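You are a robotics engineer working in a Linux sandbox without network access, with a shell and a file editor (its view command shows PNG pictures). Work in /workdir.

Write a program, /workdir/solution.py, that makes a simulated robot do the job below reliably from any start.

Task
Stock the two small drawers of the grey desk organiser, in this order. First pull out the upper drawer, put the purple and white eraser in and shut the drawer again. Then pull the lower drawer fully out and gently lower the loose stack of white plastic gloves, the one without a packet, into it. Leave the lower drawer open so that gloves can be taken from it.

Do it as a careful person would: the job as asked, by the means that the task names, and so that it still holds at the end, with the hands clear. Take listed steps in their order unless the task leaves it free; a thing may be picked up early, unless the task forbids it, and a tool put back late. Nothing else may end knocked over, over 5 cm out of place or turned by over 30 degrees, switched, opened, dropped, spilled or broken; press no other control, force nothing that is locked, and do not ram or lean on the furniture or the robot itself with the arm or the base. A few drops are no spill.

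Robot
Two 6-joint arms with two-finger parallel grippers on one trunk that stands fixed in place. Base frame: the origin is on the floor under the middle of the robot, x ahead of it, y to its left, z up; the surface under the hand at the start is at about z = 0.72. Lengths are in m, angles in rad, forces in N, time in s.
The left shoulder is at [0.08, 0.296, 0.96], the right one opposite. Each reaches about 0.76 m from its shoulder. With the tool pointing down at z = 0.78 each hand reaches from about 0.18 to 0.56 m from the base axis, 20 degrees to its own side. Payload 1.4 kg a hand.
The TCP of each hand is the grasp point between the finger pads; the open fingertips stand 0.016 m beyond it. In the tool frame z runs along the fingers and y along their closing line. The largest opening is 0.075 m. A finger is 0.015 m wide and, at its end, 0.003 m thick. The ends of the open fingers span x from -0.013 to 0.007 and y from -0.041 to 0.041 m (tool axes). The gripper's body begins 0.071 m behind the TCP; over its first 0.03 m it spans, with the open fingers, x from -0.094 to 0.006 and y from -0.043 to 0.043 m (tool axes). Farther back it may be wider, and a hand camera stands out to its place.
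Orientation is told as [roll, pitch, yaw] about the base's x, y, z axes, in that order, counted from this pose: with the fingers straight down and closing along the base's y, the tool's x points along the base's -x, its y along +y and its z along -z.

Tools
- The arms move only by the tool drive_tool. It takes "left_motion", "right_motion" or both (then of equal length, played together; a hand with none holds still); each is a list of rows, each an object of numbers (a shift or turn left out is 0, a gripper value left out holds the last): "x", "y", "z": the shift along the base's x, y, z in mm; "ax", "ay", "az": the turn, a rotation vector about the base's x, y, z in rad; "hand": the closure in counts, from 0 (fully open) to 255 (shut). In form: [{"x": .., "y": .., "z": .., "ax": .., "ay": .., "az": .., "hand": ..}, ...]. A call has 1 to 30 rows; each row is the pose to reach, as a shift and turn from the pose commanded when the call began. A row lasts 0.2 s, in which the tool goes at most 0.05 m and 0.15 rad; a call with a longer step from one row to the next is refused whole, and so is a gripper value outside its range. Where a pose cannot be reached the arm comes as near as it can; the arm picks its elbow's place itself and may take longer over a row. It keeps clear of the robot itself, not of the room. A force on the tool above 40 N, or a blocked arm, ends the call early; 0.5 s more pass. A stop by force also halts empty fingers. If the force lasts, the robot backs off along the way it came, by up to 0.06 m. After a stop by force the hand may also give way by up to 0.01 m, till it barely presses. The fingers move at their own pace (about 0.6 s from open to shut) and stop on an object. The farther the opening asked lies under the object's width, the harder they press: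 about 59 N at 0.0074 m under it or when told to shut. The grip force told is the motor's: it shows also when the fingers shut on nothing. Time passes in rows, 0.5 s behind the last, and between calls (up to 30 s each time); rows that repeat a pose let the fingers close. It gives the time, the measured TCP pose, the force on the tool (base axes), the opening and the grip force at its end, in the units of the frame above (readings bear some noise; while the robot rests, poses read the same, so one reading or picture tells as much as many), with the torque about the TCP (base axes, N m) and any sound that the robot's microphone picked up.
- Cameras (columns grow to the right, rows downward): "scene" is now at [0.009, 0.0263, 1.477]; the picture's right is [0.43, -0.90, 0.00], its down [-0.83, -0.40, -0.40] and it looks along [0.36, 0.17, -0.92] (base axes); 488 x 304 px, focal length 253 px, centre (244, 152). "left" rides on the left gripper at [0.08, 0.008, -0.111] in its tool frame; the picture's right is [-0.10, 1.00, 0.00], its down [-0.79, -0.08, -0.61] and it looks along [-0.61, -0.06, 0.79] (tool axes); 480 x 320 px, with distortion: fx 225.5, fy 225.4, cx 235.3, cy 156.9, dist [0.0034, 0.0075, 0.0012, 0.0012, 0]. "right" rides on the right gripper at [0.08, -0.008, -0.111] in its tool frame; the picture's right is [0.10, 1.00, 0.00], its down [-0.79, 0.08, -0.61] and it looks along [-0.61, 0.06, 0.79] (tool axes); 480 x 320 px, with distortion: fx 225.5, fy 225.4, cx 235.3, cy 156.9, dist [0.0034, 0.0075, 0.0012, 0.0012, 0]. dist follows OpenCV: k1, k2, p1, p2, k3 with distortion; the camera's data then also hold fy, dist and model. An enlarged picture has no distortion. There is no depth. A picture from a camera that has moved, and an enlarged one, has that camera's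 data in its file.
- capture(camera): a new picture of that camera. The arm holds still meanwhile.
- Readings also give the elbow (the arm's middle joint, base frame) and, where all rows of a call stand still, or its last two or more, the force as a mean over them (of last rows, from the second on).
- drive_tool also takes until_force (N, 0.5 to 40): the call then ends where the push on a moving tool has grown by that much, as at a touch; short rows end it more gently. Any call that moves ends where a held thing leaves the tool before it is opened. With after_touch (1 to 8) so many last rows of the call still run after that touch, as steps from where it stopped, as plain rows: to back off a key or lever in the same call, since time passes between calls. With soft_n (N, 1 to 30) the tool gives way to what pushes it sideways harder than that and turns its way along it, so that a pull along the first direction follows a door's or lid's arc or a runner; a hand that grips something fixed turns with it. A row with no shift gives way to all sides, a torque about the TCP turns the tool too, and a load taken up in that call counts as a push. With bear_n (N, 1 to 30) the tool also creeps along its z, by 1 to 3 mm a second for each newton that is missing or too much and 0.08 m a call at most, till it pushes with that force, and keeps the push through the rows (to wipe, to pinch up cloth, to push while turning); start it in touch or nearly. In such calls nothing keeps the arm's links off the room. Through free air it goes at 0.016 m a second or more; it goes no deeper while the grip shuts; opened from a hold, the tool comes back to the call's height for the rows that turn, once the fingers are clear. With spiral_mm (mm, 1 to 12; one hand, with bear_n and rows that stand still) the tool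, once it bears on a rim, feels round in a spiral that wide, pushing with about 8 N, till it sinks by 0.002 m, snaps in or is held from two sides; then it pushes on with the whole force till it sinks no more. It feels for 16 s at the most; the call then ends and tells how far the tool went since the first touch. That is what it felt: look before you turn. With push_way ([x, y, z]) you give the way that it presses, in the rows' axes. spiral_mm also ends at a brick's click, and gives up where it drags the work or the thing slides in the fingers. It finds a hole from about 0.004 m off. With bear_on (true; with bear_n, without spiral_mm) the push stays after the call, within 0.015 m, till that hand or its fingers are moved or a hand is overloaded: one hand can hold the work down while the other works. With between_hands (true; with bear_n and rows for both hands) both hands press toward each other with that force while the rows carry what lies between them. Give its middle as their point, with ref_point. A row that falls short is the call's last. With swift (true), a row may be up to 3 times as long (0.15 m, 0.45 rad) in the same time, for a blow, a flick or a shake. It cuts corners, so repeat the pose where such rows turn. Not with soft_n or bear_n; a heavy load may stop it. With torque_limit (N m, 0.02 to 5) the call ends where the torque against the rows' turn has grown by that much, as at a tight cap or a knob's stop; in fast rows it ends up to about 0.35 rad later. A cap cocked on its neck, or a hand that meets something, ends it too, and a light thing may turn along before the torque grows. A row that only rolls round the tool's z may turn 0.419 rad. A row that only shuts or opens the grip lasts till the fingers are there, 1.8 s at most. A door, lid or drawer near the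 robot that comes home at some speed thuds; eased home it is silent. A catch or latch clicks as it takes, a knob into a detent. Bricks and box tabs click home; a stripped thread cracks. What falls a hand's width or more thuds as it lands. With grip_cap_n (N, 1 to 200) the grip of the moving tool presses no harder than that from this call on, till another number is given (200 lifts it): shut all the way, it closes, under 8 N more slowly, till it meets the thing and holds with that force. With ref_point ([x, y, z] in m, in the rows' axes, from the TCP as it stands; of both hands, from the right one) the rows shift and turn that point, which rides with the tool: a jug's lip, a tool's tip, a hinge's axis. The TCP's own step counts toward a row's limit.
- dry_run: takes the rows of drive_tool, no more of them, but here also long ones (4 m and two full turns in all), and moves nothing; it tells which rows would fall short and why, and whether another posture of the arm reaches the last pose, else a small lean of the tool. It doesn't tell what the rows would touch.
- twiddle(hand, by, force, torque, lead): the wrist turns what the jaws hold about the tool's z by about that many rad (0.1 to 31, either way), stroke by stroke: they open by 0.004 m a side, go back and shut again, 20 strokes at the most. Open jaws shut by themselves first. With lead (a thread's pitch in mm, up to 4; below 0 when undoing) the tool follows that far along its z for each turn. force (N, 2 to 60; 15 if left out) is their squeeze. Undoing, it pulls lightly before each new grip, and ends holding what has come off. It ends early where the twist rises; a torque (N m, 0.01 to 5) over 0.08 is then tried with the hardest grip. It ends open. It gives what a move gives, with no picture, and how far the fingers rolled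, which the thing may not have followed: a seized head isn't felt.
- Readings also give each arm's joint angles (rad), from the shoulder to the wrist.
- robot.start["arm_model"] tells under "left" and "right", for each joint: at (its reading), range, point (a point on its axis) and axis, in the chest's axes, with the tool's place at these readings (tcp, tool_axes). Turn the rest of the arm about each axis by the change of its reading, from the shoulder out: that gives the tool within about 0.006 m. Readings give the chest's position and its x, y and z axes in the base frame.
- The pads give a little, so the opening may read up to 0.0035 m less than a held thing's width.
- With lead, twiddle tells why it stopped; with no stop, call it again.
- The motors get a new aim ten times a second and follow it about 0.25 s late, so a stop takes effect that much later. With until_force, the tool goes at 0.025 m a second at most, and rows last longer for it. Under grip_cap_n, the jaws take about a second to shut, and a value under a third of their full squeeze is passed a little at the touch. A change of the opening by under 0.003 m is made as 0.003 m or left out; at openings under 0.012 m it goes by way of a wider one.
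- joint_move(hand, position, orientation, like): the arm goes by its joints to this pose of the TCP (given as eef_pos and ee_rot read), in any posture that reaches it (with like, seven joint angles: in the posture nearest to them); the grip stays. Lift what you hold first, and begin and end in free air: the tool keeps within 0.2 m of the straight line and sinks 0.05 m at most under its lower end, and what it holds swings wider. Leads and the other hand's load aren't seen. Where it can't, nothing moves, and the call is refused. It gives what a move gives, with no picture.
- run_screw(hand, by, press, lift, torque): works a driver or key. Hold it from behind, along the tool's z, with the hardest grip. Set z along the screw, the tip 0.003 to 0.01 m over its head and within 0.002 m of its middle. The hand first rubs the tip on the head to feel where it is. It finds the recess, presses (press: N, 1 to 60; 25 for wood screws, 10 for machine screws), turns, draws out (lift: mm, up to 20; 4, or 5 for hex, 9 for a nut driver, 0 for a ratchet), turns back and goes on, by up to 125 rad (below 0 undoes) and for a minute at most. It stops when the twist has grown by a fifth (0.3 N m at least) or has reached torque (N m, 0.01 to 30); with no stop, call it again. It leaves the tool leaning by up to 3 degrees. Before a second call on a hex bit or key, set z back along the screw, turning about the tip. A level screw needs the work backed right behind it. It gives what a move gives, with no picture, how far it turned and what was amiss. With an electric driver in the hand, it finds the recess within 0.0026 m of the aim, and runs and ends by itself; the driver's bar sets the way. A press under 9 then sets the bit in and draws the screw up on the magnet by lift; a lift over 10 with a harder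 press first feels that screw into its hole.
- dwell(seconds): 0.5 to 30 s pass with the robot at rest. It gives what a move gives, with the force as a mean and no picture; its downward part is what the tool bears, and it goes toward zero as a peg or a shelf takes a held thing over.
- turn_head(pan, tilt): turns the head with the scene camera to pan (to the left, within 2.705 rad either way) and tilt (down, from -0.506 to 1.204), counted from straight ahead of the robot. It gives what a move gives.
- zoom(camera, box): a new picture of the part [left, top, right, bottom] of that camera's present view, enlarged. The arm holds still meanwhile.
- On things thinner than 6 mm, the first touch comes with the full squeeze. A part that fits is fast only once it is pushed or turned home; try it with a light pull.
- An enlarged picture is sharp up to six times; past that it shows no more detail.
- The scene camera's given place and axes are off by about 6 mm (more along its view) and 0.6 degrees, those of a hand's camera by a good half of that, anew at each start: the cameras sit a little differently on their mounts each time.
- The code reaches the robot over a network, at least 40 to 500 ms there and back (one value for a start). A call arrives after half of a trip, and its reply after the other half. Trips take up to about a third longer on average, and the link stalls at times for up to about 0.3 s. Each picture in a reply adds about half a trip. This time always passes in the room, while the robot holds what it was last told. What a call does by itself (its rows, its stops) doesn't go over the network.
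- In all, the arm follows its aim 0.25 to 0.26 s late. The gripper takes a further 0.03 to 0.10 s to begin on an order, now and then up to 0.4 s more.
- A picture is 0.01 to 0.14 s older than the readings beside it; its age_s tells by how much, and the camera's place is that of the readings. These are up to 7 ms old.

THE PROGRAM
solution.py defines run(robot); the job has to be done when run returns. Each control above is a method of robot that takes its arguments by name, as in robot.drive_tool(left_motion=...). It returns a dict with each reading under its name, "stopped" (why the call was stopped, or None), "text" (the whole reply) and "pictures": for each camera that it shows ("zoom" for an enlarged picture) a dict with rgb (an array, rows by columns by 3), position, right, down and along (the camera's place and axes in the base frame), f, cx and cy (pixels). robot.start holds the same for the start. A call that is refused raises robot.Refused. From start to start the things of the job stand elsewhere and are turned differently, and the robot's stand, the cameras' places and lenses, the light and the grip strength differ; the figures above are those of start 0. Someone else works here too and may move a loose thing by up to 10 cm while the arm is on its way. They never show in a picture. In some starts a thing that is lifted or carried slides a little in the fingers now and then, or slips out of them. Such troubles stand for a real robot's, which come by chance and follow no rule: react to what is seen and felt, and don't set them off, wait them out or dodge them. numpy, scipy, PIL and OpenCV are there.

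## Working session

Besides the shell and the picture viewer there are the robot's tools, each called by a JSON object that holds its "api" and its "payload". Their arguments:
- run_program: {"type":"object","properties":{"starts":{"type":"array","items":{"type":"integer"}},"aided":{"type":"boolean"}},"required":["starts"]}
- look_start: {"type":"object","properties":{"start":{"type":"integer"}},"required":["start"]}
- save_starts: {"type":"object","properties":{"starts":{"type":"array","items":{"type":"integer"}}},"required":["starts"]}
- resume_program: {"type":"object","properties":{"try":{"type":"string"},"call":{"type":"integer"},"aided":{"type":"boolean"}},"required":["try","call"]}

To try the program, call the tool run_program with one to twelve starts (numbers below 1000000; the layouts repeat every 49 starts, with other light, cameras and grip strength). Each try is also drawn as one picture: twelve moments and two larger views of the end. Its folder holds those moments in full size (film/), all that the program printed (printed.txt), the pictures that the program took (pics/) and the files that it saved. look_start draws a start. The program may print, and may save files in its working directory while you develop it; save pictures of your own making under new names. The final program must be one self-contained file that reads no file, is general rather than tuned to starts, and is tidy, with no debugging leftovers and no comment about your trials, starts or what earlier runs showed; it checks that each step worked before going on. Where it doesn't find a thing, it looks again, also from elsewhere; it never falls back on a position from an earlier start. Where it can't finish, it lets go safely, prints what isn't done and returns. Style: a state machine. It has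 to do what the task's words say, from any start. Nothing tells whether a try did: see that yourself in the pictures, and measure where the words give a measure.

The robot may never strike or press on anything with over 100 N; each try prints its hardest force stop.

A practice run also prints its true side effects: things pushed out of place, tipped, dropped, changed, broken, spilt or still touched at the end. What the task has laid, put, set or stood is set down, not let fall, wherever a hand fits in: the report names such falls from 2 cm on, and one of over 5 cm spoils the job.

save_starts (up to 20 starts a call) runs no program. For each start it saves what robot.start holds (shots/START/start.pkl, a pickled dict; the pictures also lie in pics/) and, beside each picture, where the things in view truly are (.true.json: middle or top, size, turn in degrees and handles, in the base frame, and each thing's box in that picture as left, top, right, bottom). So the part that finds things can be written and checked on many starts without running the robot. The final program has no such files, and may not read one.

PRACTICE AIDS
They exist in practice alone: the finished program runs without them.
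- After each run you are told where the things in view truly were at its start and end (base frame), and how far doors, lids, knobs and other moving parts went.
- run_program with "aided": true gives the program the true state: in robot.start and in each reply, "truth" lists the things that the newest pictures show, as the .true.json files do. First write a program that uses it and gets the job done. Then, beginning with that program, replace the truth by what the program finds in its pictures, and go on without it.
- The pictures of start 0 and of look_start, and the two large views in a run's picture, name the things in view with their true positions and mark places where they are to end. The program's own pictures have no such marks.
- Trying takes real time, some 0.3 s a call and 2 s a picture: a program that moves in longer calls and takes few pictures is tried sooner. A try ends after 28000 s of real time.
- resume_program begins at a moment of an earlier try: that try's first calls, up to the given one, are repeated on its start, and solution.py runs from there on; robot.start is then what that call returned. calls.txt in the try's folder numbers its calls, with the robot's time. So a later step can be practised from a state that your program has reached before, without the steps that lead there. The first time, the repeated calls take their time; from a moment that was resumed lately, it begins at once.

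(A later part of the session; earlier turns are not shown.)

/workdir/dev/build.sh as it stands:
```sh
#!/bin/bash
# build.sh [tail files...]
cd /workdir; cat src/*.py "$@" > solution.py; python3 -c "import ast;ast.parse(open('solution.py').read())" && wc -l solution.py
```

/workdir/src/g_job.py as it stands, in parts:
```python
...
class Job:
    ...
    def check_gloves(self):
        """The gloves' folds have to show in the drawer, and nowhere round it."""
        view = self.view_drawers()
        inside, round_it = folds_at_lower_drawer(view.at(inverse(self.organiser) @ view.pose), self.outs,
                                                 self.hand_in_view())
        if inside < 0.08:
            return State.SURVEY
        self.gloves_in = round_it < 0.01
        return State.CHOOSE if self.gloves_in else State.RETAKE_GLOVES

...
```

```bash
cd /workdir && cat src/e_arm.py src/f_plan.py
```

```text
# ---------------------------------------------------------------------------------------------
# The arm
# ---------------------------------------------------------------------------------------------

# The flaws that part an arm's readings from the truth, with how large they may be and how much
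# they change with the posture: six joint angles, the hand's shift and turn on the wrist, and the
# stand's shift and turn against the organiser.
FLAW_UNITS = np.repeat([DEG, MM, DEG, MM, DEG], [6, 3, 3, 3, 1])
FLAW_SIZES = FLAW_UNITS * (0.8, 0.8, 0.8, 3, 1, 0.5, 5, 2, 9, 0.4, 0.4, 2.5, 10, 10, 2, 1.5)
FLAW_DRIFT = FLAW_UNITS * (0.3, 0.2, 0.2, 0.4, 0.4, 0.4, 0, 0, 0, 0, 0, 0, 2, 2, 1, 0.4)
NO_FLAWS = np.zeros(16)


class Chain:
    """The kinematics of an arm's six turning joints."""

    def __init__(self, model, chest):
        self.joints = [i for i, (low, high) in enumerate(model["range"]) if high > low]
        self.home = np.array(model["at"])[self.joints]
        self.low, self.high = np.array(model["range"])[self.joints].T
        self.low[2] = 0.45      # short of the straight elbow
        self.points = apply(chest, model["point"])[self.joints]
        axes = np.array(model["axis"])[self.joints] @ chest[:3, :3].T
        self.axes = axes / np.linalg.norm(axes, axis=1, keepdims=True)
        self.crosses = [np.cross(np.eye(3), axis) for axis in self.axes]
        self.tool = chest @ pose(model["tcp"], rot(rotvec(np.array(model["tool_axes"]).T)))

    def unfold(self, angles):
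        """The tool's pose, and a point on each joint's axis and that axis."""
        frame, points, axes = np.eye(4), [], []
        for angle, point, axis, cross in zip(angles - self.home, self.points, self.axes, self.crosses):
            points.append(apply(frame, point))
            axes.append(frame[:3, :3] @ axis)
            turn = np.eye(3) + np.sin(angle) * cross + (1 - np.cos(angle)) * cross @ cross
            frame = frame @ pose(point - turn @ point, turn)
        return frame @ self.tool, np.array(points), np.array(axes)

    def jacobian(self, angles):
        tool, points, axes = self.unfold(angles)
        return tool, np.vstack([np.cross(axes, tool[:3, 3] - points).T, axes.T])

    def effects(self, angles):
        """The tool's pose, and how it moves with each flaw: of the joints, the hand, the stand."""
        tool, jacobian = self.jacobian(angles)
        stand = np.eye(6)[:, [0, 1, 2, 5]]
        stand[:2, 3] = 0.2 - tool[1, 3], tool[0, 3] - 0.6
        return tool, np.hstack([jacobian, np.kron(np.eye(2), tool[:3, :3]), stand])

    def forward(self, angles, flaws=NO_FLAWS):
        tool, effects = self.effects(angles)
        return moved(tool, effects @ flaws)

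    def solve(self, target, seed, flaws=NO_FLAWS, margin=0.02):
        """The joint readings that come nearest to the target, and by how much they miss it."""
        angles, weights = np.array(seed, float), np.array([1, 1, 1, 0.15, 0.15, 0.15])
        for _ in range(40):
            tool, effects = self.effects(angles)
            error = between(moved(tool, effects @ flaws), target) * weights
            jacobian, before = effects[:, :6] * weights[:, None], angles
            step = np.linalg.solve(jacobian.T @ jacobian + (1e-6 + 0.3 * error @ error) * np.eye(6),
                                   jacobian.T @ error)
            angles = np.clip(angles + step / max(1, norm(step) / 0.5), self.low + margin, self.high - margin)
            if norm(angles - before) < 1e-4:
                break
        return angles, norm(error)

    def clears_body(self, angles):
        """Whether the wrist and the hand stay off the block that carries the shoulders."""
        tool, points, _ = self.unfold(angles)
        (x, y, z), hand = points[3], apply(tool, hand_points(0.0))
        return ((x + 0.7 * (z - 0.89) > 0.205 or abs(y) > 0.45)
                and not ((hand[:, 0] < 0.18) & (np.abs(hand[:, 1]) < 0.43) & (hand[:, 2] < 0.89)).any())


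def read_pose(reading, side):
    turn = Rotation.from_euler("xyz", reading[side + "_ee_rot"]).as_matrix()
    return pose(reading[side + "_eef_pos"], turn @ TOOL_DOWN)


class Trouble(Exception):
    """A step did not go as it should."""


class Arm:
    """Moves a hand to true poses, in spite of the play and the bending of its joints."""

    PLAY = np.array([4, 10, 7.5, 7, 6, 6]) * 1e-3
    STIFFNESS = np.array([80, 80, 80, 10, 10, 10])      # N m a rad

    def __init__(self, robot, side):
        start = robot.start
        self.robot, self.side = robot, side
        self.chain = Chain(start["arm_model"][side], pose(start["chest position"]))
        self.forget_flaws()
        self.lead = np.zeros(6)     # commanded joint angles less the read ones
        self.note(start)
        self.corrected_at = self.angles
        self.lens = View.of(start["pictures"][side])
        self.mount = inverse(read_pose(start, side)) @ self.lens.pose
        self.eye = self.mount       # the camera in the tool frame: as told, and as measured

    def forget_flaws(self):
        self.flaws, self.covariance = NO_FLAWS, np.diag(FLAW_SIZES ** 2)

    def note(self, reading):
        self.opening = reading[self.side + "_width"]
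        seed = np.array(reading[self.side + "_joint angles"])[self.chain.joints]
        self.angles = self.chain.solve(read_pose(reading, self.side), seed, margin=-1)[0]

    @property
    def tool(self):
        return self.chain.forward(self.angles, self.flaws)

    @property
    def tip(self):
        return apply(self.tool, TIP)

    @property
    def doubt(self):
        """About how far off the tool's place may be."""
        effects = self.chain.effects(self.angles)[1][:3]
        return 3 * MM + np.sqrt(np.trace(effects @ self.covariance @ effects.T) / 3)

    def correct(self, seen):
        """Learns the flaws from the pose at which the tool is truly seen (a Kalman filter)."""
        tool, effects = self.chain.effects(self.angles)
        prior = self.covariance + np.diag(FLAW_DRIFT ** 2) * min(1, 0.15 + norm(self.angles - self.corrected_at))
        noise = np.diag(np.repeat([0.2 * MM, 0.06 * DEG], 3) ** 2)
        gain = prior @ effects.T @ np.linalg.inv(effects @ prior @ effects.T + noise)
        self.flaws = self.flaws + gain @ (between(tool, seen) - effects @ self.flaws)
        self.covariance, self.corrected_at = prior - gain @ effects @ prior, self.angles

    def distance_to(self, tool):
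        return norm(apply(tool, TIP) - self.tip)

    def bearing(self, point):
        """The way from the shoulder to the point, seen from above."""
        x, y, _ = point - self.chain.points[0]
        return np.arctan2(y, x)

    def posture(self, tool, margin=0.02):
        return self.chain.solve(tool, [self.bearing(tool[:3, 3]), 0.8, 1.5, 0.7, 1.57, 0], self.flaws, margin)

    def reaches(self, *tools, margin=0.07):
        postures = (self.posture(tool, margin) for tool in tools)
        return all(miss < 0.3 * MM and self.chain.clears_body(angles) for angles, miss in postures)

    def hides(self, view):
        """The part of a view from afar that the arm may cover."""
        joints = [*self.chain.unfold(self.angles)[1], self.tip]
        mask = np.zeros(view.rgb.shape[:2], np.uint8)
        for point in np.concatenate([np.linspace(*link, 12) for link in zip(joints, joints[1:])]):
            depth = apply(inverse(view.pose), point)[2]
            if depth > 0.1:
                cv2.circle(mask, tuple(map(int, view.project(point))), int(0.05 * view.f / depth), 1, -1)
        return mask > 0

    def look(self, box=None):
        """A picture from the hand's camera, with the camera's true pose as far as it is known."""
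        box = box or (0, 0, *self.lens.rgb.shape[1::-1])
        view = View.of(self.robot.zoom(camera=self.side, box=list(box))["pictures"]["zoom"])
        angles = self.chain.solve(view.pose @ inverse(self.mount), self.angles, margin=-1)[0]
        self.lead = np.clip(self.lead + self.angles - angles, -self.PLAY, self.PLAY)
        self.angles = angles
        return view.at(self.tool @ self.eye)

    def box_round(self, points):
        return self.lens.at(self.tool @ self.eye).box_round(points)

    def send(self, changes, opening=None, **options):
        """One call of the drive."""
        rows = [dict(zip(("x", "y", "z", "ax", "ay", "az"), map(float, np.r_[change[:3] / MM, change[3:]])))
                for change in changes]
        if opening is not None:
            rows[0]["hand"] = int(round(255 * np.clip(1 - opening / MAX_OPENING, 0, 1)))
        reading = self.robot.drive_tool(**{self.side + "_motion": rows}, **options)
        self.note(reading)
        if reading["stopped"]:
            self.lead = np.zeros(6)
            raise Trouble(reading["stopped"])

    def release(self, opening):
        self.send([np.zeros(6)] * 2, opening)

    def grip(self, force):
        self.send([np.zeros(6)] * 2, 0.0, grip_cap_n=force)
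        return self.opening

    def touch_down(self):
        """Lowers the fingertips until they bear lightly on what is under them."""
        for _ in range(3):
            before = self.tip
            self.send([np.zeros(6)] * 8, bear_n=2, push_way=[0, 0, -1])
            self.lead = -self.PLAY * np.sign(self.chain.jacobian(self.angles)[1][2])
            if before[2] - self.tip[2] < 20 * MM:
                return
        raise Trouble("the fingertips found no table")

    @contextmanager
    def pressing(self, force):
        """Presses straight down: each joint is driven ahead by as much as that makes it yield."""
        tool, jacobian = self.chain.jacobian(self.angles)
        change = between(tool, self.chain.forward(self.angles - force * jacobian[2] / self.STIFFNESS))
        shares = np.linspace(0.25, 1, 4)[:, None]
        self.send(shares * change)
        yield
        self.send(shares * -change)

    def follow(self, targets, opening=None):
        """Leads the tool through the poses, a row for each, with each joint driven past its play."""
        postures = [self.angles]
        for target in targets:
            wanted = self.chain.solve(target, postures[-1], self.flaws, 0.035)[0]
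            change = between(self.chain.forward(postures[-1]), self.chain.forward(wanted))
            count = int(max(norm(change[:3]) / 0.035, norm(change[3:]) / 0.085)) + 1
            postures += list(np.linspace(postures[-1], wanted, count + 1)[1:])
        for first in range(1, len(postures), 30):
            angles, lead, changes = self.angles, self.lead, []
            origin = self.chain.forward(angles + lead)
            for wanted in postures[first:first + 30]:
                angles, lead = wanted, np.clip(lead + 6 * (wanted - angles), -self.PLAY, self.PLAY)
                changes.append(between(origin, self.chain.forward(angles + lead)))
            self.send(changes, opening)
            self.lead = np.clip(angles + lead - self.angles, -self.PLAY, self.PLAY)
            if np.abs(angles - self.angles).max() > 0.1:
                raise Trouble("the arm fell short")

    def line(self, start, end, step):
        """Poses on a straight line; the tool turns the way its joints allow, and eases in."""
        first, last = self.posture(start)[0], self.posture(end)[0]
        change = between(start, end)
        count = int(max(norm(change[:3]) / step, norm(last - first) / 0.1, norm(change[3:]) / 0.08)) + 1
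        shares = np.r_[np.arange(1, count), count - 0.4, count - 0.1, count] / count
        if norm(change[3:]) < 0.3:
            return [moved(start, change * share) for share in shares]
        return [pose(start[:3, 3] + change[:3] * share,
                     self.chain.forward(first + (last - first) * share, self.flaws)[:3, :3])
                for share in shares]

    def go(self, *targets, step=30 * MM, opening=None):
        """Moves straight from pose to pose, by that step a row."""
        corners = [self.tool, *targets]
        self.follow([row for leg in zip(corners, corners[1:]) for row in self.line(*leg, step)], opening)

    def shift(self, shift, step=30 * MM):
        self.go(shifted(self.tool, shift), step=step)


# ---------------------------------------------------------------------------------------------
# Choosing poses for the hand
# ---------------------------------------------------------------------------------------------

# What the hand keeps off, in the organiser's frame: column, bins and wall.
SOLID_BOXES = [(0, 184, -55, 55, 0, 112.3), (0, 62, -231, -55, 0, 65),
               (62, 184, -231, -55, 0, 112.3), (260, 400, -700, 700, 0, 900)]

# How a thing is taken: tilt leans the hand along it, offset is from its middle to the fingertips.
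Grasp = namedtuple("Grasp", "tool opening tilt offset")


def lowest(tool, opening):
    return apply(tool, hand_points(round(opening, 3)))[:, 2].min()


def tip_at(point, axes):
    return pose(point - axes @ TIP, axes)


def from_above(yaw=0.0, tilt=0.0, lean=0.0):
    """Fingers down, tilted away from their camera's side and leaning across their opening."""
    return rot(Z * yaw) @ rot(X * lean) @ rot(-Y * tilt) @ TOOL_DOWN


def from_the_front(yaw, pitch):
    """Fingers ahead and pitched down, one above the other."""
    return rot(Z * yaw) @ rot(Y * (pitch - 90 * DEG)) @ rot(-Z * 90 * DEG) @ TOOL_DOWN


def standing(point, axes, opening):
    """The tool over the point, with its lowest fingertip at the point's height."""
    tool = tip_at(point, axes)
    return shifted(tool, Z * (point[2] - lowest(tool, opening)))


def lookout(tool):
    """The pose, above and behind this one, from which the hand's camera sees where it goes."""
    return shifted(tool, 30 * MM * Z - 55 * MM * tool[:3, 2])


def cheapest_first(costs, limit=np.inf):
    """The ways to choose one key from each of the dicts, by the sum of their costs."""
    ways = [(sum(cost[key] for cost, key in zip(costs, keys)), keys) for keys in product(*costs)]
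    return [keys for total, keys in sorted(ways) if total <= limit]


class Planner:
    """Finds poses that the arm reaches and that keep the hand off the organiser."""

    def __init__(self, arm, organiser, outs):
        self.arm, self.organiser, self.outs = arm, organiser, outs
        walls = [np.array(box[:6]) + np.repeat(drawer_frame(drawer, out)[:3, 3] / MM, 2)
                 for drawer, out in outs.items() for box in DRAWER_BOXES[:-1]]
        boxes = np.array(SOLID_BOXES + walls) * MM
        self.low, self.high = boxes[:, 0::2], boxes[:, 1::2]

    def gap(self, points):
        points = apply(inverse(self.organiser), points)[:, None]
        beyond = np.maximum(np.maximum(self.low - points, points - self.high), 0)
        return float(np.sqrt((beyond ** 2).sum(-1).min()))

    def clear(self, tools, opening, margin):
        return all(self.gap(apply(tool, hand_points(round(opening, 3)))) > margin for tool in tools)

    def allows(self, tools, opening, margin):
        """Whether the hand can come down to each of these poses from above."""
        body = apply(tools[0], hand_points(0.0)[hand_points(0.0)[:, 2] < -60 * MM])
        way = [shifted(tool, Z * height * MM) for height in range(0, 81, 20) for tool in tools]
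        return (body[:, 2].min() > TABLE_Z + 18 * MM and self.clear(way[:1], opening, margin)
                and self.arm.reaches(*tools, shifted(tools[0], 50 * MM * Z)) and self.clear(way[1:], opening, margin))

    def grasp(self, eraser, margin, limit=np.inf):
        """The plainest way to take the eraser across its width, or None."""
        yaw = self.arm.bearing(eraser.pose[:3, 3])
        yaw += (heading(eraser.pose) - yaw + np.pi / 2) % np.pi - np.pi / 2
        for flip, tilt, lean, skew, offset in cheapest_first([
                {0: 0, 180: 1}, {22: 0, 12: 2, 30: 4, 0: 6, 38: 12, -12: 14},
                {0: 0, 8: 5, -8: 5}, {0: 0, 20: 17, -20: 17}, {0: 0, 14: 9, -14: 9}], limit):
            opening = ERASER_WIDTH + (16 if lean else 22) * MM + abs(skew) * 0.4 * MM
            along = rot(Z * (yaw + flip * DEG)) @ X
            axes = from_above(yaw + (flip + skew) * DEG, tilt * DEG, lean * DEG)
            tool = standing(eraser.pose[:3, 3] + along * offset * MM, axes, opening)
            if self.allows([tool, lookout(tool)], opening, margin):
                return Grasp(tool, opening, tilt * DEG, offset * MM)
        return None

    def touch(self, eraser, drag, margin):
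        """The plainest pose that sets the shut fingertips on the eraser, to drag it so far, or None."""
        behind = drag / norm(drag) * -8 * MM      # so that it doesn't roll over
        for tilt, roll, turn, offset in cheapest_first([
                {22: 0, 34: 2, 8: 3, 45: 5, -8: 8, 55: 9, 64: 15, -24: 15}, {0: 0, -45: 3, 45: 3, -90: 5, 90: 5},
                {0: 0, -15: 3, 15: 3, -30: 8, 30: 8}, {0: 0, 18: 6, -18: 6}]):
            axes = from_above(self.arm.bearing(eraser.pose[:3, 3]) + turn * DEG, tilt * DEG) @ rot(Z * roll * DEG)
            tool = standing(apply(eraser.pose, (offset * MM, 0, eraser.height)) + behind, axes, 0.0)
            if self.allows([tool, lookout(tool), shifted(tool, drag / 2), shifted(tool, drag)], 0.0, margin):
                return Grasp(tool, 0.0, tilt * DEG, offset * MM)
        return None

    def set_down(self, eraser, grasp, spots, margin):
        """The tool's pose that rests the held eraser on one of the spots, the first if it can."""
        held = inverse(standing(X * grasp.offset, from_above(tilt=grasp.tilt), eraser.width))
        corners = apply(held, list(product((-ERASER_LENGTH / 2, 0, ERASER_LENGTH / 2),
                                           (-eraser.width / 2, eraser.width / 2), (0, eraser.height))))
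        opening = eraser.width + 12 * MM
        for spot, turn, more in cheapest_first([
                {index: index for index in range(len(spots))}, {0: 0, -15: 3, 15: 4},
                {0: 0, 8: 5, -8: 5, 16: 12, -16: 12, 24: 20}]):
            axes = from_above(heading(self.organiser) + turn * DEG, grasp.tilt + more * DEG)
            tool = pose(spots[spot] - axes @ corners.mean(0), axes)
            foot = min(apply(tool, corners)[:, 2].min(), lowest(tool, opening))
            tool = shifted(tool, Z * (spots[spot][2] - foot))
            if self.gap(apply(tool, corners)) > margin and self.allows([tool], opening, margin):
                return tool
        return None

    def pinch(self, point, yaw, openings, margin):
        """The plainest way to gather cloth at or near the point, or None."""
        ways = flat_pose(*point, self.arm.bearing(point))
        for tilt, turn, opening, x, y in cheapest_first([
                {22: 0, 12: 2, 28: 2, 34: 6, 40: 14}, {0: 0, -15: 4, 15: 5, -30: 12, 30: 13},
                {opening: 10 * index for index, opening in enumerate(openings)},
                {0: 0, -15: 11, 15: 11, -30: 24, -45: 40}, {0: 0, -15: 9, 15: 9, -35: 28, 35: 28}]):
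            tool = standing(apply(ways, (x * MM, y * MM, 0)), from_above(yaw + turn * DEG, tilt * DEG), opening)
            if self.allows([tool, lookout(tool)], opening, margin):
                return Grasp(tool, opening, tilt * DEG, np.hypot(x, y) * MM)
        return None
```

```bash
cd /workdir && cat src/c_vision.py; cat dev/main.py dev/sum.sh dev/tw2.py dev/last.py
```

```text
# ---------------------------------------------------------------------------------------------
# Drawing the shapes and aligning them with pictures
# ---------------------------------------------------------------------------------------------

@dataclass
class View:
    """A picture without distortion; the axes of its pose are right, down and along the view."""
    rgb: np.ndarray
    pose: np.ndarray
    f: float
    cx: float
    cy: float

    @classmethod
    def of(cls, picture):
        axes = np.array([picture["right"], picture["down"], picture["along"]]).T
        return cls(picture["rgb"], pose(picture["position"], rot(rotvec(axes))),
                   picture["f"], picture["cx"], picture["cy"])

    def at(self, camera):
        return replace(self, pose=camera)

    def scaled(self, factor):
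        rgb = cv2.resize(self.rgb, None, fx=factor, fy=factor, interpolation=cv2.INTER_AREA)
        return View(rgb, self.pose, self.f * factor, self.cx * factor, self.cy * factor)

    def project(self, points):
        local = apply(inverse(self.pose), points)
        return local[..., :2] / np.maximum(local[..., 2:], MM) * self.f + (self.cx, self.cy)

    def rays(self, pixels):
        plane = (np.asarray(pixels, float) - (self.cx, self.cy)) / self.f
        return np.concatenate([plane, np.ones_like(plane[..., :1])], -1) @ self.pose[:3, :3].T

    def at_height(self, pixels, z):
        """Where the pixels' rays meet the level z."""
        rays = self.rays(pixels)
        return self.pose[:3, 3] + rays * (z - self.pose[2, 3]) / np.minimum(rays[..., 2:], -0.02)

    def shows(self, pixels):
        return ((pixels >= 0) & (pixels < self.rgb.shape[1::-1])).all(-1)

    def box_round(self, points):
        """The smallest part of the picture, of its own shape, that takes in the points."""
        size = np.array(self.rgb.shape[1::-1])
        pixels = np.clip(self.project(points), 0, size)
        half = size / 2 * np.clip((np.ptp(pixels, axis=0) / size).max(), 1 / 6, 1)
        middle = np.clip((pixels.min(0) + pixels.max(0)) / 2, half, size - half)
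        return [int(value) for value in np.r_[middle - half, middle + half]]


Drawing = namedtuple("Drawing", "shade nearness part")
Fit = namedtuple("Fit", "camera outs score")


def draw(faces, view, fine=2, table=True):
    """Draws faces as the view would show them: brightness, inverse depth and part, by pixel."""
    height, width = view.rgb.shape[:2]
    u = (((np.arange(width * fine) + 0.5) / fine - view.cx) / view.f).astype(np.float32)
    v = (((np.arange(height * fine) + 0.5) / fine - view.cy) / view.f).astype(np.float32)
    axes, origin = view.pose[:3, :3], view.pose[:3, 3]

    def ramp(normal, a, b):
        normal = normal.astype(np.float32)
        return normal[0] * a[None, :] + (normal[1] * b + normal[2])[:, None]

    nearness = np.zeros((len(v), len(u)), np.float32)
    part = np.full(nearness.shape, BEYOND, np.uint8)
    shade = np.full(nearness.shape, 0.3 if table else 0.8, np.float32)
    if table:
        nearness = np.maximum(ramp(-axes[2] / origin[2], u, v), 0)
        part[(nearness > 0) & (ramp(axes[0], u, v) < nearness * (0.2 - origin[0]))] = TABLE
    for face in faces:
        distance = face.normal @ (face.corners[0] - origin)
        if distance > -1e-6:
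            continue
        corners = (face.corners - origin) @ axes
        columns, rows = slice(None), slice(None)
        if corners[:, 2].min() > 5 * MM:
            plane = corners[:, :2] / corners[:, 2:]
            columns = slice(*np.searchsorted(u, [plane[:, 0].min(), plane[:, 0].max()]))
            rows = slice(*np.searchsorted(v, [plane[:, 1].min(), plane[:, 1].max()]))
        a, b = u[columns], v[rows]
        near = ramp(face.normal @ axes / distance, a, b)
        inside = near > nearness[rows, columns]
        for side in np.cross(corners, np.roll(corners, -1, 0)).astype(np.float32):
            inside &= (side[0] * a)[None, :] <= -(side[1] * b + side[2])[:, None]
        np.copyto(nearness[rows, columns], near, where=inside)
        shade[rows, columns][inside] = face.shade
        part[rows, columns][inside] = face.part
    return Drawing(cv2.resize(shade, (width, height), interpolation=cv2.INTER_AREA),
                   nearness[::fine, ::fine].copy(), part[::fine, ::fine].copy())


def blur(image, sigma):
    return cv2.GaussianBlur(image, (0, 0), sigma)


def grown(image, radius):
    kernel = cv2.getStructuringElement(cv2.MORPH_ELLIPSE, (2 * radius + 1, 2 * radius + 1))
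    if image.dtype == bool:
        return cv2.dilate(image.astype(np.uint8), kernel) > 0
    return cv2.dilate(image, kernel)


def slope(image):
    return np.stack([cv2.Sobel(image, -1, 1, 0, ksize=1), cv2.Sobel(image, -1, 0, 1, ksize=1)], -1) / 2


def edge_field(level, sigma):
    """Brightness gradients, evened out so that faint and strong edges count alike."""
    gradient = slope(blur(level, sigma)) * (2.5 * sigma)
    return gradient / np.sqrt(blur((gradient ** 2).sum(2), 2 * sigma) + 0.03 ** 2)[..., None]


def light_level(view):
    grey = view.rgb.astype(np.float32).mean(2)
    return np.log(grey + 0.15 * np.percentile(grey, 90) + 3)


def seen_edges(view, sigma):
    return edge_field(light_level(view), sigma)


def drawn_edges(drawing, sigma):
    return edge_field(np.log(drawing.shade + 0.12), sigma)


def owned_by(part, drawing, radius):
    """Where the nearest thing within the radius, whose edge is the one seen, is that part."""
    own = np.where(drawing.part == part, drawing.nearness, 0)
    return grown(own, radius) >= grown(drawing.nearness, radius)


class Comparison:
    """How the edges of a drawing lie to those of a picture, and how they move with the camera."""

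    def __init__(self, view, seen, drawing, sigma, hidden):
        drawn, radius = drawn_edges(drawing, sigma), int(2 * sigma + 1)
        power = (drawn ** 2).sum(2)
        agreement = blur((drawn * seen).sum(2), 2 * sigma) / np.sqrt(
            (blur(power, 2 * sigma) + 0.02) * (blur((seen ** 2).sum(2), 2 * sigma) + 0.02))
        used = ~grown(hidden, radius + 1) & (blur(power, sigma) > 0.15)
        used[:radius] = used[-radius:] = used[:, :radius] = used[:, -radius:] = False
        self.pixels = rows, columns = np.nonzero(used)
        a, b = (columns + 0.5 - view.cx) / view.f, (rows + 0.5 - view.cy) / view.f
        near, zero = grown(drawing.nearness, radius)[self.pixels], np.zeros(len(a))
        flow = view.f * np.stack([np.stack([-near, zero, a * near, a * b, -1 - a * a, b], 1),
                                  np.stack([zero, -near, b * near, 1 + b * b, -a * b, -a], 1)], 1)
        self.jacobian = -slope((drawn + seen) / 2)[self.pixels] @ flow
        self.residual = (seen - drawn)[self.pixels]
        self.agreement = agreement[self.pixels]
        self.weight = np.clip(self.agreement, 0, 1) ** 2 / (4 * sigma ** 2)
        self.score = float(self.agreement.sum() / max(len(a), 200))
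        self.radius = radius

    def step(self, jacobian, offset, spread):
        """The change that fits best, for unknowns that are offset from a guess of that spread."""
        weighted = (jacobian * self.weight[:, None, None]).reshape(-1, len(spread)).T
        prior = np.asarray(spread, float) ** -2
        return 1.3 * np.linalg.solve(weighted @ jacobian.reshape(-1, len(spread)) + np.diag(prior),
                                     weighted @ self.residual.ravel() - prior * offset)


def stepped(camera, step):
    return camera @ pose(step[:3], rot(step[3:6]))


def offset_from(guess, camera):
    return between(np.eye(4), inverse(guess) @ camera)


SURE_FIT, FAIR_FIT, POOR_FIT = 0.68, 0.52, 0.38
# Scale of the picture, blur in pixels and number of steps, from rough to fine.
ROUGH_TO_FINE = ((0.25, 1.5, 6), (0.5, 1.5, 5), (1, 1.5, 4), (1, 0.9, 4))


def align_organiser(view, outs, hand=(), loose=(), levels=ROUGH_TO_FINE, spread=(0.01, 0.04)):
    """Refines the view's pose in the organiser's frame, and how far the loose drawers are out.

    hand holds the faces, in the camera's frame, that travel with the camera and hide the view.
    """
    camera, outs = view.pose, dict(outs)
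    spreads = [spread[0]] * 3 + [spread[1]] * 3 + [0.02] * len(loose)
    for factor, sigma, count in levels:
        small = view.scaled(factor)
        seen = seen_edges(small, sigma)
        for _ in range(count):
            drawing = draw(organiser_faces(outs) + placed(hand, camera), small.at(camera))
            match = Comparison(small, seen, drawing, np.hypot(sigma, 0.6 * factor),
                               np.isin(drawing.part, (HAND, BEYOND)))
            slide = match.jacobian[..., :3] @ camera[0, :3]
            slides = [slide * owned_by(drawer, drawing, match.radius)[match.pixels][:, None] for drawer in loose]
            step = match.step(np.dstack([match.jacobian] + slides),
                              np.r_[offset_from(view.pose, camera), np.zeros(len(loose))], spreads)
            camera = stepped(camera, step)
            for drawer, change in zip(loose, step[6:]):
                outs[drawer] = float(np.clip(outs[drawer] + change, -3 * MM, STROKE + 5 * MM))
            if np.abs(np.r_[step[:3], step[3:6] * 0.15, step[6:]]).max() < 0.04 * MM / factor:
                break
    return Fit(camera, outs, match.score)


def search_organiser(view, outs, hand, loose, spread, random):
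    """Like align_organiser, but rough and not led astray by like edges: a crowd of poses evolves."""
    small, size, count = view.scaled(0.5), 300, 300
    covered = grown(draw(placed(hand, view.pose), small, 1).part == HAND, 2)
    covered[[0, -1]] = covered[:, [0, -1]] = True
    seen = seen_edges(small, 1.3) @ (1, 1j) * ~covered
    drawing = draw(organiser_faces(outs), small)
    drawn = drawn_edges(drawing, 1.3) @ (1, 1j)
    power = np.abs(drawn) ** 2 * ~(covered | grown(drawing.part == BEYOND, 4) | ~grown(drawing.part >= BODY, 4))
    if not power.any():
        return Fit(view.pose, outs, 0.0)
    picks = np.unravel_index(random.choice(power.size, count, p=power.ravel() / power.sum()), power.shape)
    points = small.at(np.eye(4)).rays(np.c_[picks[::-1]] + 0.5) / grown(drawing.nearness, 4)[picks][:, None]
    ways = np.conj(drawn[picks]) / np.abs(drawn[picks]) / count
    owners = np.reshape([owned_by(drawer, drawing, 4)[picks] for drawer in loose], (-1, count))
    spreads = np.array([spread] * 3 + [3.5 * spread] * 3 + [0.012] * len(loose))

    def merit(crowd):
        steps = crowd * spreads
        local = (points - steps[:, None, :3] - (steps[:, 6:] @ owners)[..., None] * view.pose[0, :3])
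        x, y, z = np.moveaxis(local @ rot(steps[:, 3:6]), 2, 0)
        scale = small.f / np.maximum(z, MM)
        rows = np.clip(y * scale + small.cy, 0, seen.shape[0] - 1).astype(int)
        columns = np.clip(x * scale + small.cx, 0, seen.shape[1] - 1).astype(int)
        return (seen[rows, columns] @ ways).real - 0.004 * (crowd ** 2).sum(1)

    crowd = random.normal(size=(size, len(spreads))) * np.sqrt(np.linspace(0, 1.3, size))[:, None]
    merits = merit(crowd)
    for _ in range(55):
        leaders = crowd[random.choice(np.argsort(-merits)[:size // 5], size)]
        trial = (crowd + random.uniform(0.3, 1, (size, 1)) * (leaders - crowd)
                 + random.uniform(0.1, 0.7, (size, 1)) * (random.permutation(crowd) - random.permutation(crowd)))
        tried = merit(trial)
        crowd, merits = np.where((tried > merits)[:, None], trial, crowd), np.maximum(tried, merits)
    step = crowd[merits.argmax()] * spreads
    slid = {drawer: outs[drawer] + change for drawer, change in zip(loose, step[6:])}
    return Fit(stepped(view.pose, step), {**outs, **slid}, merits.max())


def locate_organiser(view, outs, hand, loose, doubt):
    """The best alignment from a pose that is that unsure; it goes on till one is found twice."""
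    random = np.random.default_rng(0)
    best = align_organiser(view, outs, hand, loose)
    for width in (2, 2, 4, 3, 8):
        if best.score > SURE_FIT:
            break
        fit = search_organiser(view, outs, hand, loose, width * doubt, random)
        fit = search_organiser(view.at(fit.camera), fit.outs, hand, loose, 5 * MM, random)
        fit = align_organiser(view.at(fit.camera), fit.outs, hand, loose, ROUGH_TO_FINE[2:])
        again = norm(fit.camera[:3, 3] - best.camera[:3, 3]) < 2 * MM
        best = max(best, fit, key=lambda item: item.score)
        if again and best.score > (FAIR_FIT if width == 2 else POOR_FIT):
            break
    return best


def aim_at_organiser(view, outs, reach, rolls):
    """Turns the view's pose, by up to reach, so that the organiser lies roughly where it is seen."""
    distance = norm(view.pose[:3, 3] - (0.05, -0.05, 0.05))
    small = view.scaled(min(1.0, max(90, 330 * distance) / view.f))
    margin = int(reach * small.f)
    seen = cv2.copyMakeBorder(seen_edges(small, 1.2), *[margin] * 4, cv2.BORDER_CONSTANT)
    best = (-np.inf, view.pose)
    for roll in rolls:
        camera = view.pose @ pose(axes=rot(Z * roll))
        drawing = draw(organiser_faces(outs), small.at(camera))
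        rows, columns = np.nonzero(drawing.part >= BODY)
        if len(rows) < 50:
            continue
        drawn = drawn_edges(drawing, 1.2) * ~grown(drawing.part == BEYOND, 2)[..., None]
        _, peak, _, (x, y) = cv2.minMaxLoc(cv2.matchTemplate(seen, drawn, cv2.TM_CCORR))
        peak /= (drawn ** 2).sum() + 50
        if peak > best[0]:
            drawn_ray = np.array([columns.mean() - small.cx, rows.mean() - small.cy, small.f])
            seen_ray = drawn_ray + (x - margin, y - margin, 0)
            turn = np.cross(seen_ray, drawn_ray) / norm(seen_ray) / norm(drawn_ray)
            best = (peak, camera @ pose(axes=rot(turn)))
    return best


def align_fingers(view, opening):
    """Refines the pose of a hand's camera in the tool frame by the outline of the fingers."""
    faces, camera = finger_faces(opening), view.pose
    for factor, sigma, count in ((0.125, 2, 6), (0.25, 2, 6), (0.5, 2, 6), (1, 2, 5), (1, 1.2, 5)):
        small = view.scaled(factor)
        seen = seen_edges(small, sigma)
        for _ in range(count):
            drawing = draw(faces, small.at(camera), table=False)
            hidden = np.zeros(drawing.part.shape, bool)
            hidden[max(0, int(small.at(camera).project(-35 * MM * Z)[1])):] = True
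            match = Comparison(small, seen, drawing, np.hypot(sigma, 0.6 * factor), hidden)
            camera = stepped(camera, match.step(match.jacobian, offset_from(view.pose, camera),
                                                [0.005, 0.005, 0.01, 0.001, 0.001, 0.002]))
    return Fit(camera, {}, match.score)


import os,time as _time
def main(robot):
    global locate_organiser
    job=Job(robot); F=open('trace.txt','w')
    def note(*a): print(*a,file=F,flush=True)
    robot.note=note
    def tipO(): return (apply(inverse(job.organiser),job.arm.tip)/MM) if job.organiser is not None else None
    for st in State:
        n=st.name.lower()
        if hasattr(job,n):
            def wrap(f=getattr(job,n),n=n):
                def g():
                    robot.label=' '+n
                    if n!='choose': note('==',n,'call',robot.n,'t',robot.last['time'])
                    try: return f()
                    except Exception as e: note('!!',repr(e)); raise
                return g
            setattr(job,n,wrap())
    lo=locate_organiser
    def fit(view,outs,hand,loose,doubt):
        t0=_time.process_time(); f=lo(view,outs,hand,loose,doubt); t=job.organiser@f.camera@inverse(job.arm.eye); d=between(job.arm.tool,t)
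        robot.log[-1].update(fit=f._replace(outs=dict(f.outs))._asdict(),eye=job.arm.eye,guess=view.pose,outs0=dict(outs),loose=loose,opening=job.arm.opening,holding=job.grasp is not None,doubt=doubt)
        u,l=robot.thing('upper org'),robot.thing('lower org')
        note(robot.n,'fit %.2f'%f.score,'corr',np.round((apply(t,TIP)-job.arm.tip)/MM),'%.1f°'%(norm(d[3:])/DEG),'tip',apply(f.camera@inverse(job.arm.eye),TIP)/MM,'outs',np.array([f.outs[UPPER],f.outs[LOWER]])/MM,*([u.get('now'),l.get('now')] if u and l else []),'%.1fs'%(_time.process_time()-t0))
        return f
    locate_organiser=fit
    ei=job.erasers_in
    def er(view,*a):
        r=ei(view,*a); robot.log[-1].update(view=view.pose,erasers=[x._asdict() for x in r],O=job.organiser,outs=dict(job.outs))
        note(robot.n,'erasers',[(list(np.round(apply(inverse(job.organiser),x.pose[:3,3])/MM).astype(int).tolist()),round(heading(x.pose)/DEG),round(x.width/MM),'mis %.1f'%(x.misfit)) for x in r]); return r
    job.erasers_in=er
    gi=job.gloves_in_view
    def gl(view,by_hand):
        r=gi(view,by_hand); robot.log[-1].update(view=view.pose,O=job.organiser,outs=dict(job.outs),eye=job.arm.eye,opening=job.arm.opening)
        note(robot.n,'gloves',r and (np.round(apply(inverse(job.organiser),r.centre)/MM).tolist(),round(r.yaw/DEG),'a %d cut %.2f'%(r.area*1e4,r.cut))); return r
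    job.gloves_in_view=gl
    global folds_at_lower_drawer, find_sheets
    fs=find_sheets
    def find_sheets(*a):
        r=fs(*a); note(robot.n,'  sheets',[((apply(inverse(job.organiser),x.centre)[:2]/MM).round().astype(int).tolist(),'a%d c%.2f p%.3f'%(x.area*1e4,x.cut,x.printed)) for x in r]); return r
    fo=folds_at_lower_drawer
    def folds_at_lower_drawer(*a):
        r=fo(*a); note(robot.n,'folds %.3f %.3f'%tuple(r)); return r
    for n in ('grip','touch_down','release'):
        def wrap(f=getattr(job.arm,n),n=n):
            def g(*a):
                t=tipO(); r=f(*a); note(robot.n,n,t,'->',tipO(),'w %.1f'%(job.arm.opening/MM),'tilt %d'%(np.arccos(-job.arm.tool[2,2])/DEG)); return r
            return g
        setattr(job.arm,n,wrap())
    if 'tweak' in globals(): tweak(job,robot,note)
    job.run()
#!/bin/bash
# one line per start: states, troubles, sounds, folds, lowest fit
for d in $(ls -d /workdir/runs/$1_start* | sort -t t -k3 -n); do python3 - $d <<'PY'
import sys,re
d=sys.argv[1]; T=open(d+'/trace.txt').read().splitlines(); out=[]
ab=dict(prepare='',survey='S',open_upper='OU',fetch_eraser='FE',move_eraser='ME',stow_eraser='SE',shut_upper='SU',open_lower='OL',fetch_gloves='FG',stow_gloves='SG',check_gloves='CG',retake_gloves='RG',recover='R',drag_eraser='DE')
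fits=[]
for l in T:
    w=l.split()
    if l.startswith('=='): out.append(ab.get(w[1],w[1]))
    elif l.startswith('!!'): out.append('!'+re.sub(r"Trouble\(|the |['\")]",'',l[3:])[-40:].replace(' ','_'))
    elif 'heard' in l: out.append('<'+l.split("heard': '")[1].split("'")[0]+'>')
    elif ' folds ' in l: out.append('(%s/%s)'%(w[2][:4],w[3][:5]))
    elif len(w)>1 and w[1]=='grip': out.append('w'+w[-3])
    elif len(w)>1 and w[1]=='fit': fits.append(float(w[2]))
print(d.split('start')[1],' '.join(out),'fit>=%.2f'%min(fits or [0]))
PY
done
def tweak(job,robot,note):
    import os
    k=int(os.getcwd().split('start')[-1])%6
    job.eraser_in=True
    sg=job.stow_gloves; first=[1]
    def stow():
        if not first: return sg()
        first.clear(); note('== forced',k)
        a=job.arm; a.shift((TABLE_Z+.2-a.tip[2])*Z,15*MM)
        x,y,z=[(-120,-150,200),(-70,-55,200),(-140,0,200),(-65,30,30),(-120,0,30),(-65,-80,70)][k]
        ax=from_above(heading(job.organiser),22*DEG)
        a.go(tip_at(job.at(x*MM,y*MM,.2),ax),step=15*MM); a.go(tip_at(job.at(x*MM,y*MM,z*MM),ax),step=8*MM)
        job.let_go(30*MM); a.shift(Z*max(0,(130-z)*MM),10*MM)
        raise Trouble('forced')
    job.stow_gloves=stow
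import sys,glob; sys.path.insert(0,'/workdir/dev')
from mods import *
ims=[];lab=[]
for d in sorted(glob.glob(f'/workdir/runs/{sys.argv[1]}_start*'),key=lambda s:int(s.split('start')[1])):
    L=pickle.load(open(d+'/log.pkl','rb'))
    for e in [e for e in L if 'check' in e['tag']] or L[-1:]:
        r=e['pic']['rgb'][30:290,130:390]; ims.append(np.clip(r*(230/np.percentile(r,99.5)),0,255)); lab.append(d.split('start')[1]+':'+e['tag'][:9])
sheet(ims,'/workdir/tmp/a.png',6,0.9,lab)
```

```bash
cd /workdir && sed -i 's/self.gloves_in = round_it < 0.01/self.gloves_in = round_it < 0.003/' src/g_job.py && grep -n "round_it <" src/g_job.py && cat dev/rec.py && dev/build.sh dev/rec.py dev/main.py
```

```text
525:        self.gloves_in = round_it < 0.003
import pickle as _pickle, traceback as _tb
np.set_printoptions(precision=1, suppress=True, linewidth=200)
class Recorder:
    def __init__(s, robot):
        s._r=robot; s.start=robot.start; s.Refused=robot.Refused; s.log=[]; s.last=robot.start; s.n=0; s.truth=robot.start.get('truth'); s.label=''; s.calls=[]; s.note=print
    def __getattr__(s, name):
        f=getattr(s._r,name)
        def call(**kw):
            r=f(**kw); s.n+=1
            s.calls.append((name,kw,{a:b for a,b in r.items() if a not in('pictures','truth','text')}))
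            if r.get('truth'): s.truth=r['truth']
            if 'left_eef_pos' in r: s.last=r
            for k,p in (r.get('pictures') or {}).items():
                s.log.append(dict(tag='%d%s'%(s.n,s.label),pic=p,camera=kw.get('camera'),state={a:b for a,b in s.last.items() if a not in('pictures','truth','arm_model')},truth=r.get('truth')))
            extra={k:v for k,v in r.items() if not k.startswith(('left_','right_','chest','head','text','truth','pictures','time','stopped','taken','stops so far','left joints allow','right joints allow')) and 'has an f' not in k}
            if (extra or r.get('stopped')) and name!='dry_run': s.note('  call',s.n,name,r.get('stopped'),str(extra)[:200])
            return r
        return call
    def thing(s,name):
        for t in s.truth or []:
            if t['name'].startswith(name): return t
    def save(s):
        _pickle.dump(s.log,open('log.pkl','wb')); _pickle.dump(s.calls,open('calls.pkl','wb')); _pickle.dump(dict(s.start),open('start.pkl','wb'))
def run(robot):
    rec=Recorder(robot)
    try: main(rec)
    except Exception: print(_tb.format_exc()[-900:])
    finally: rec.save()
1683 solution.py
```

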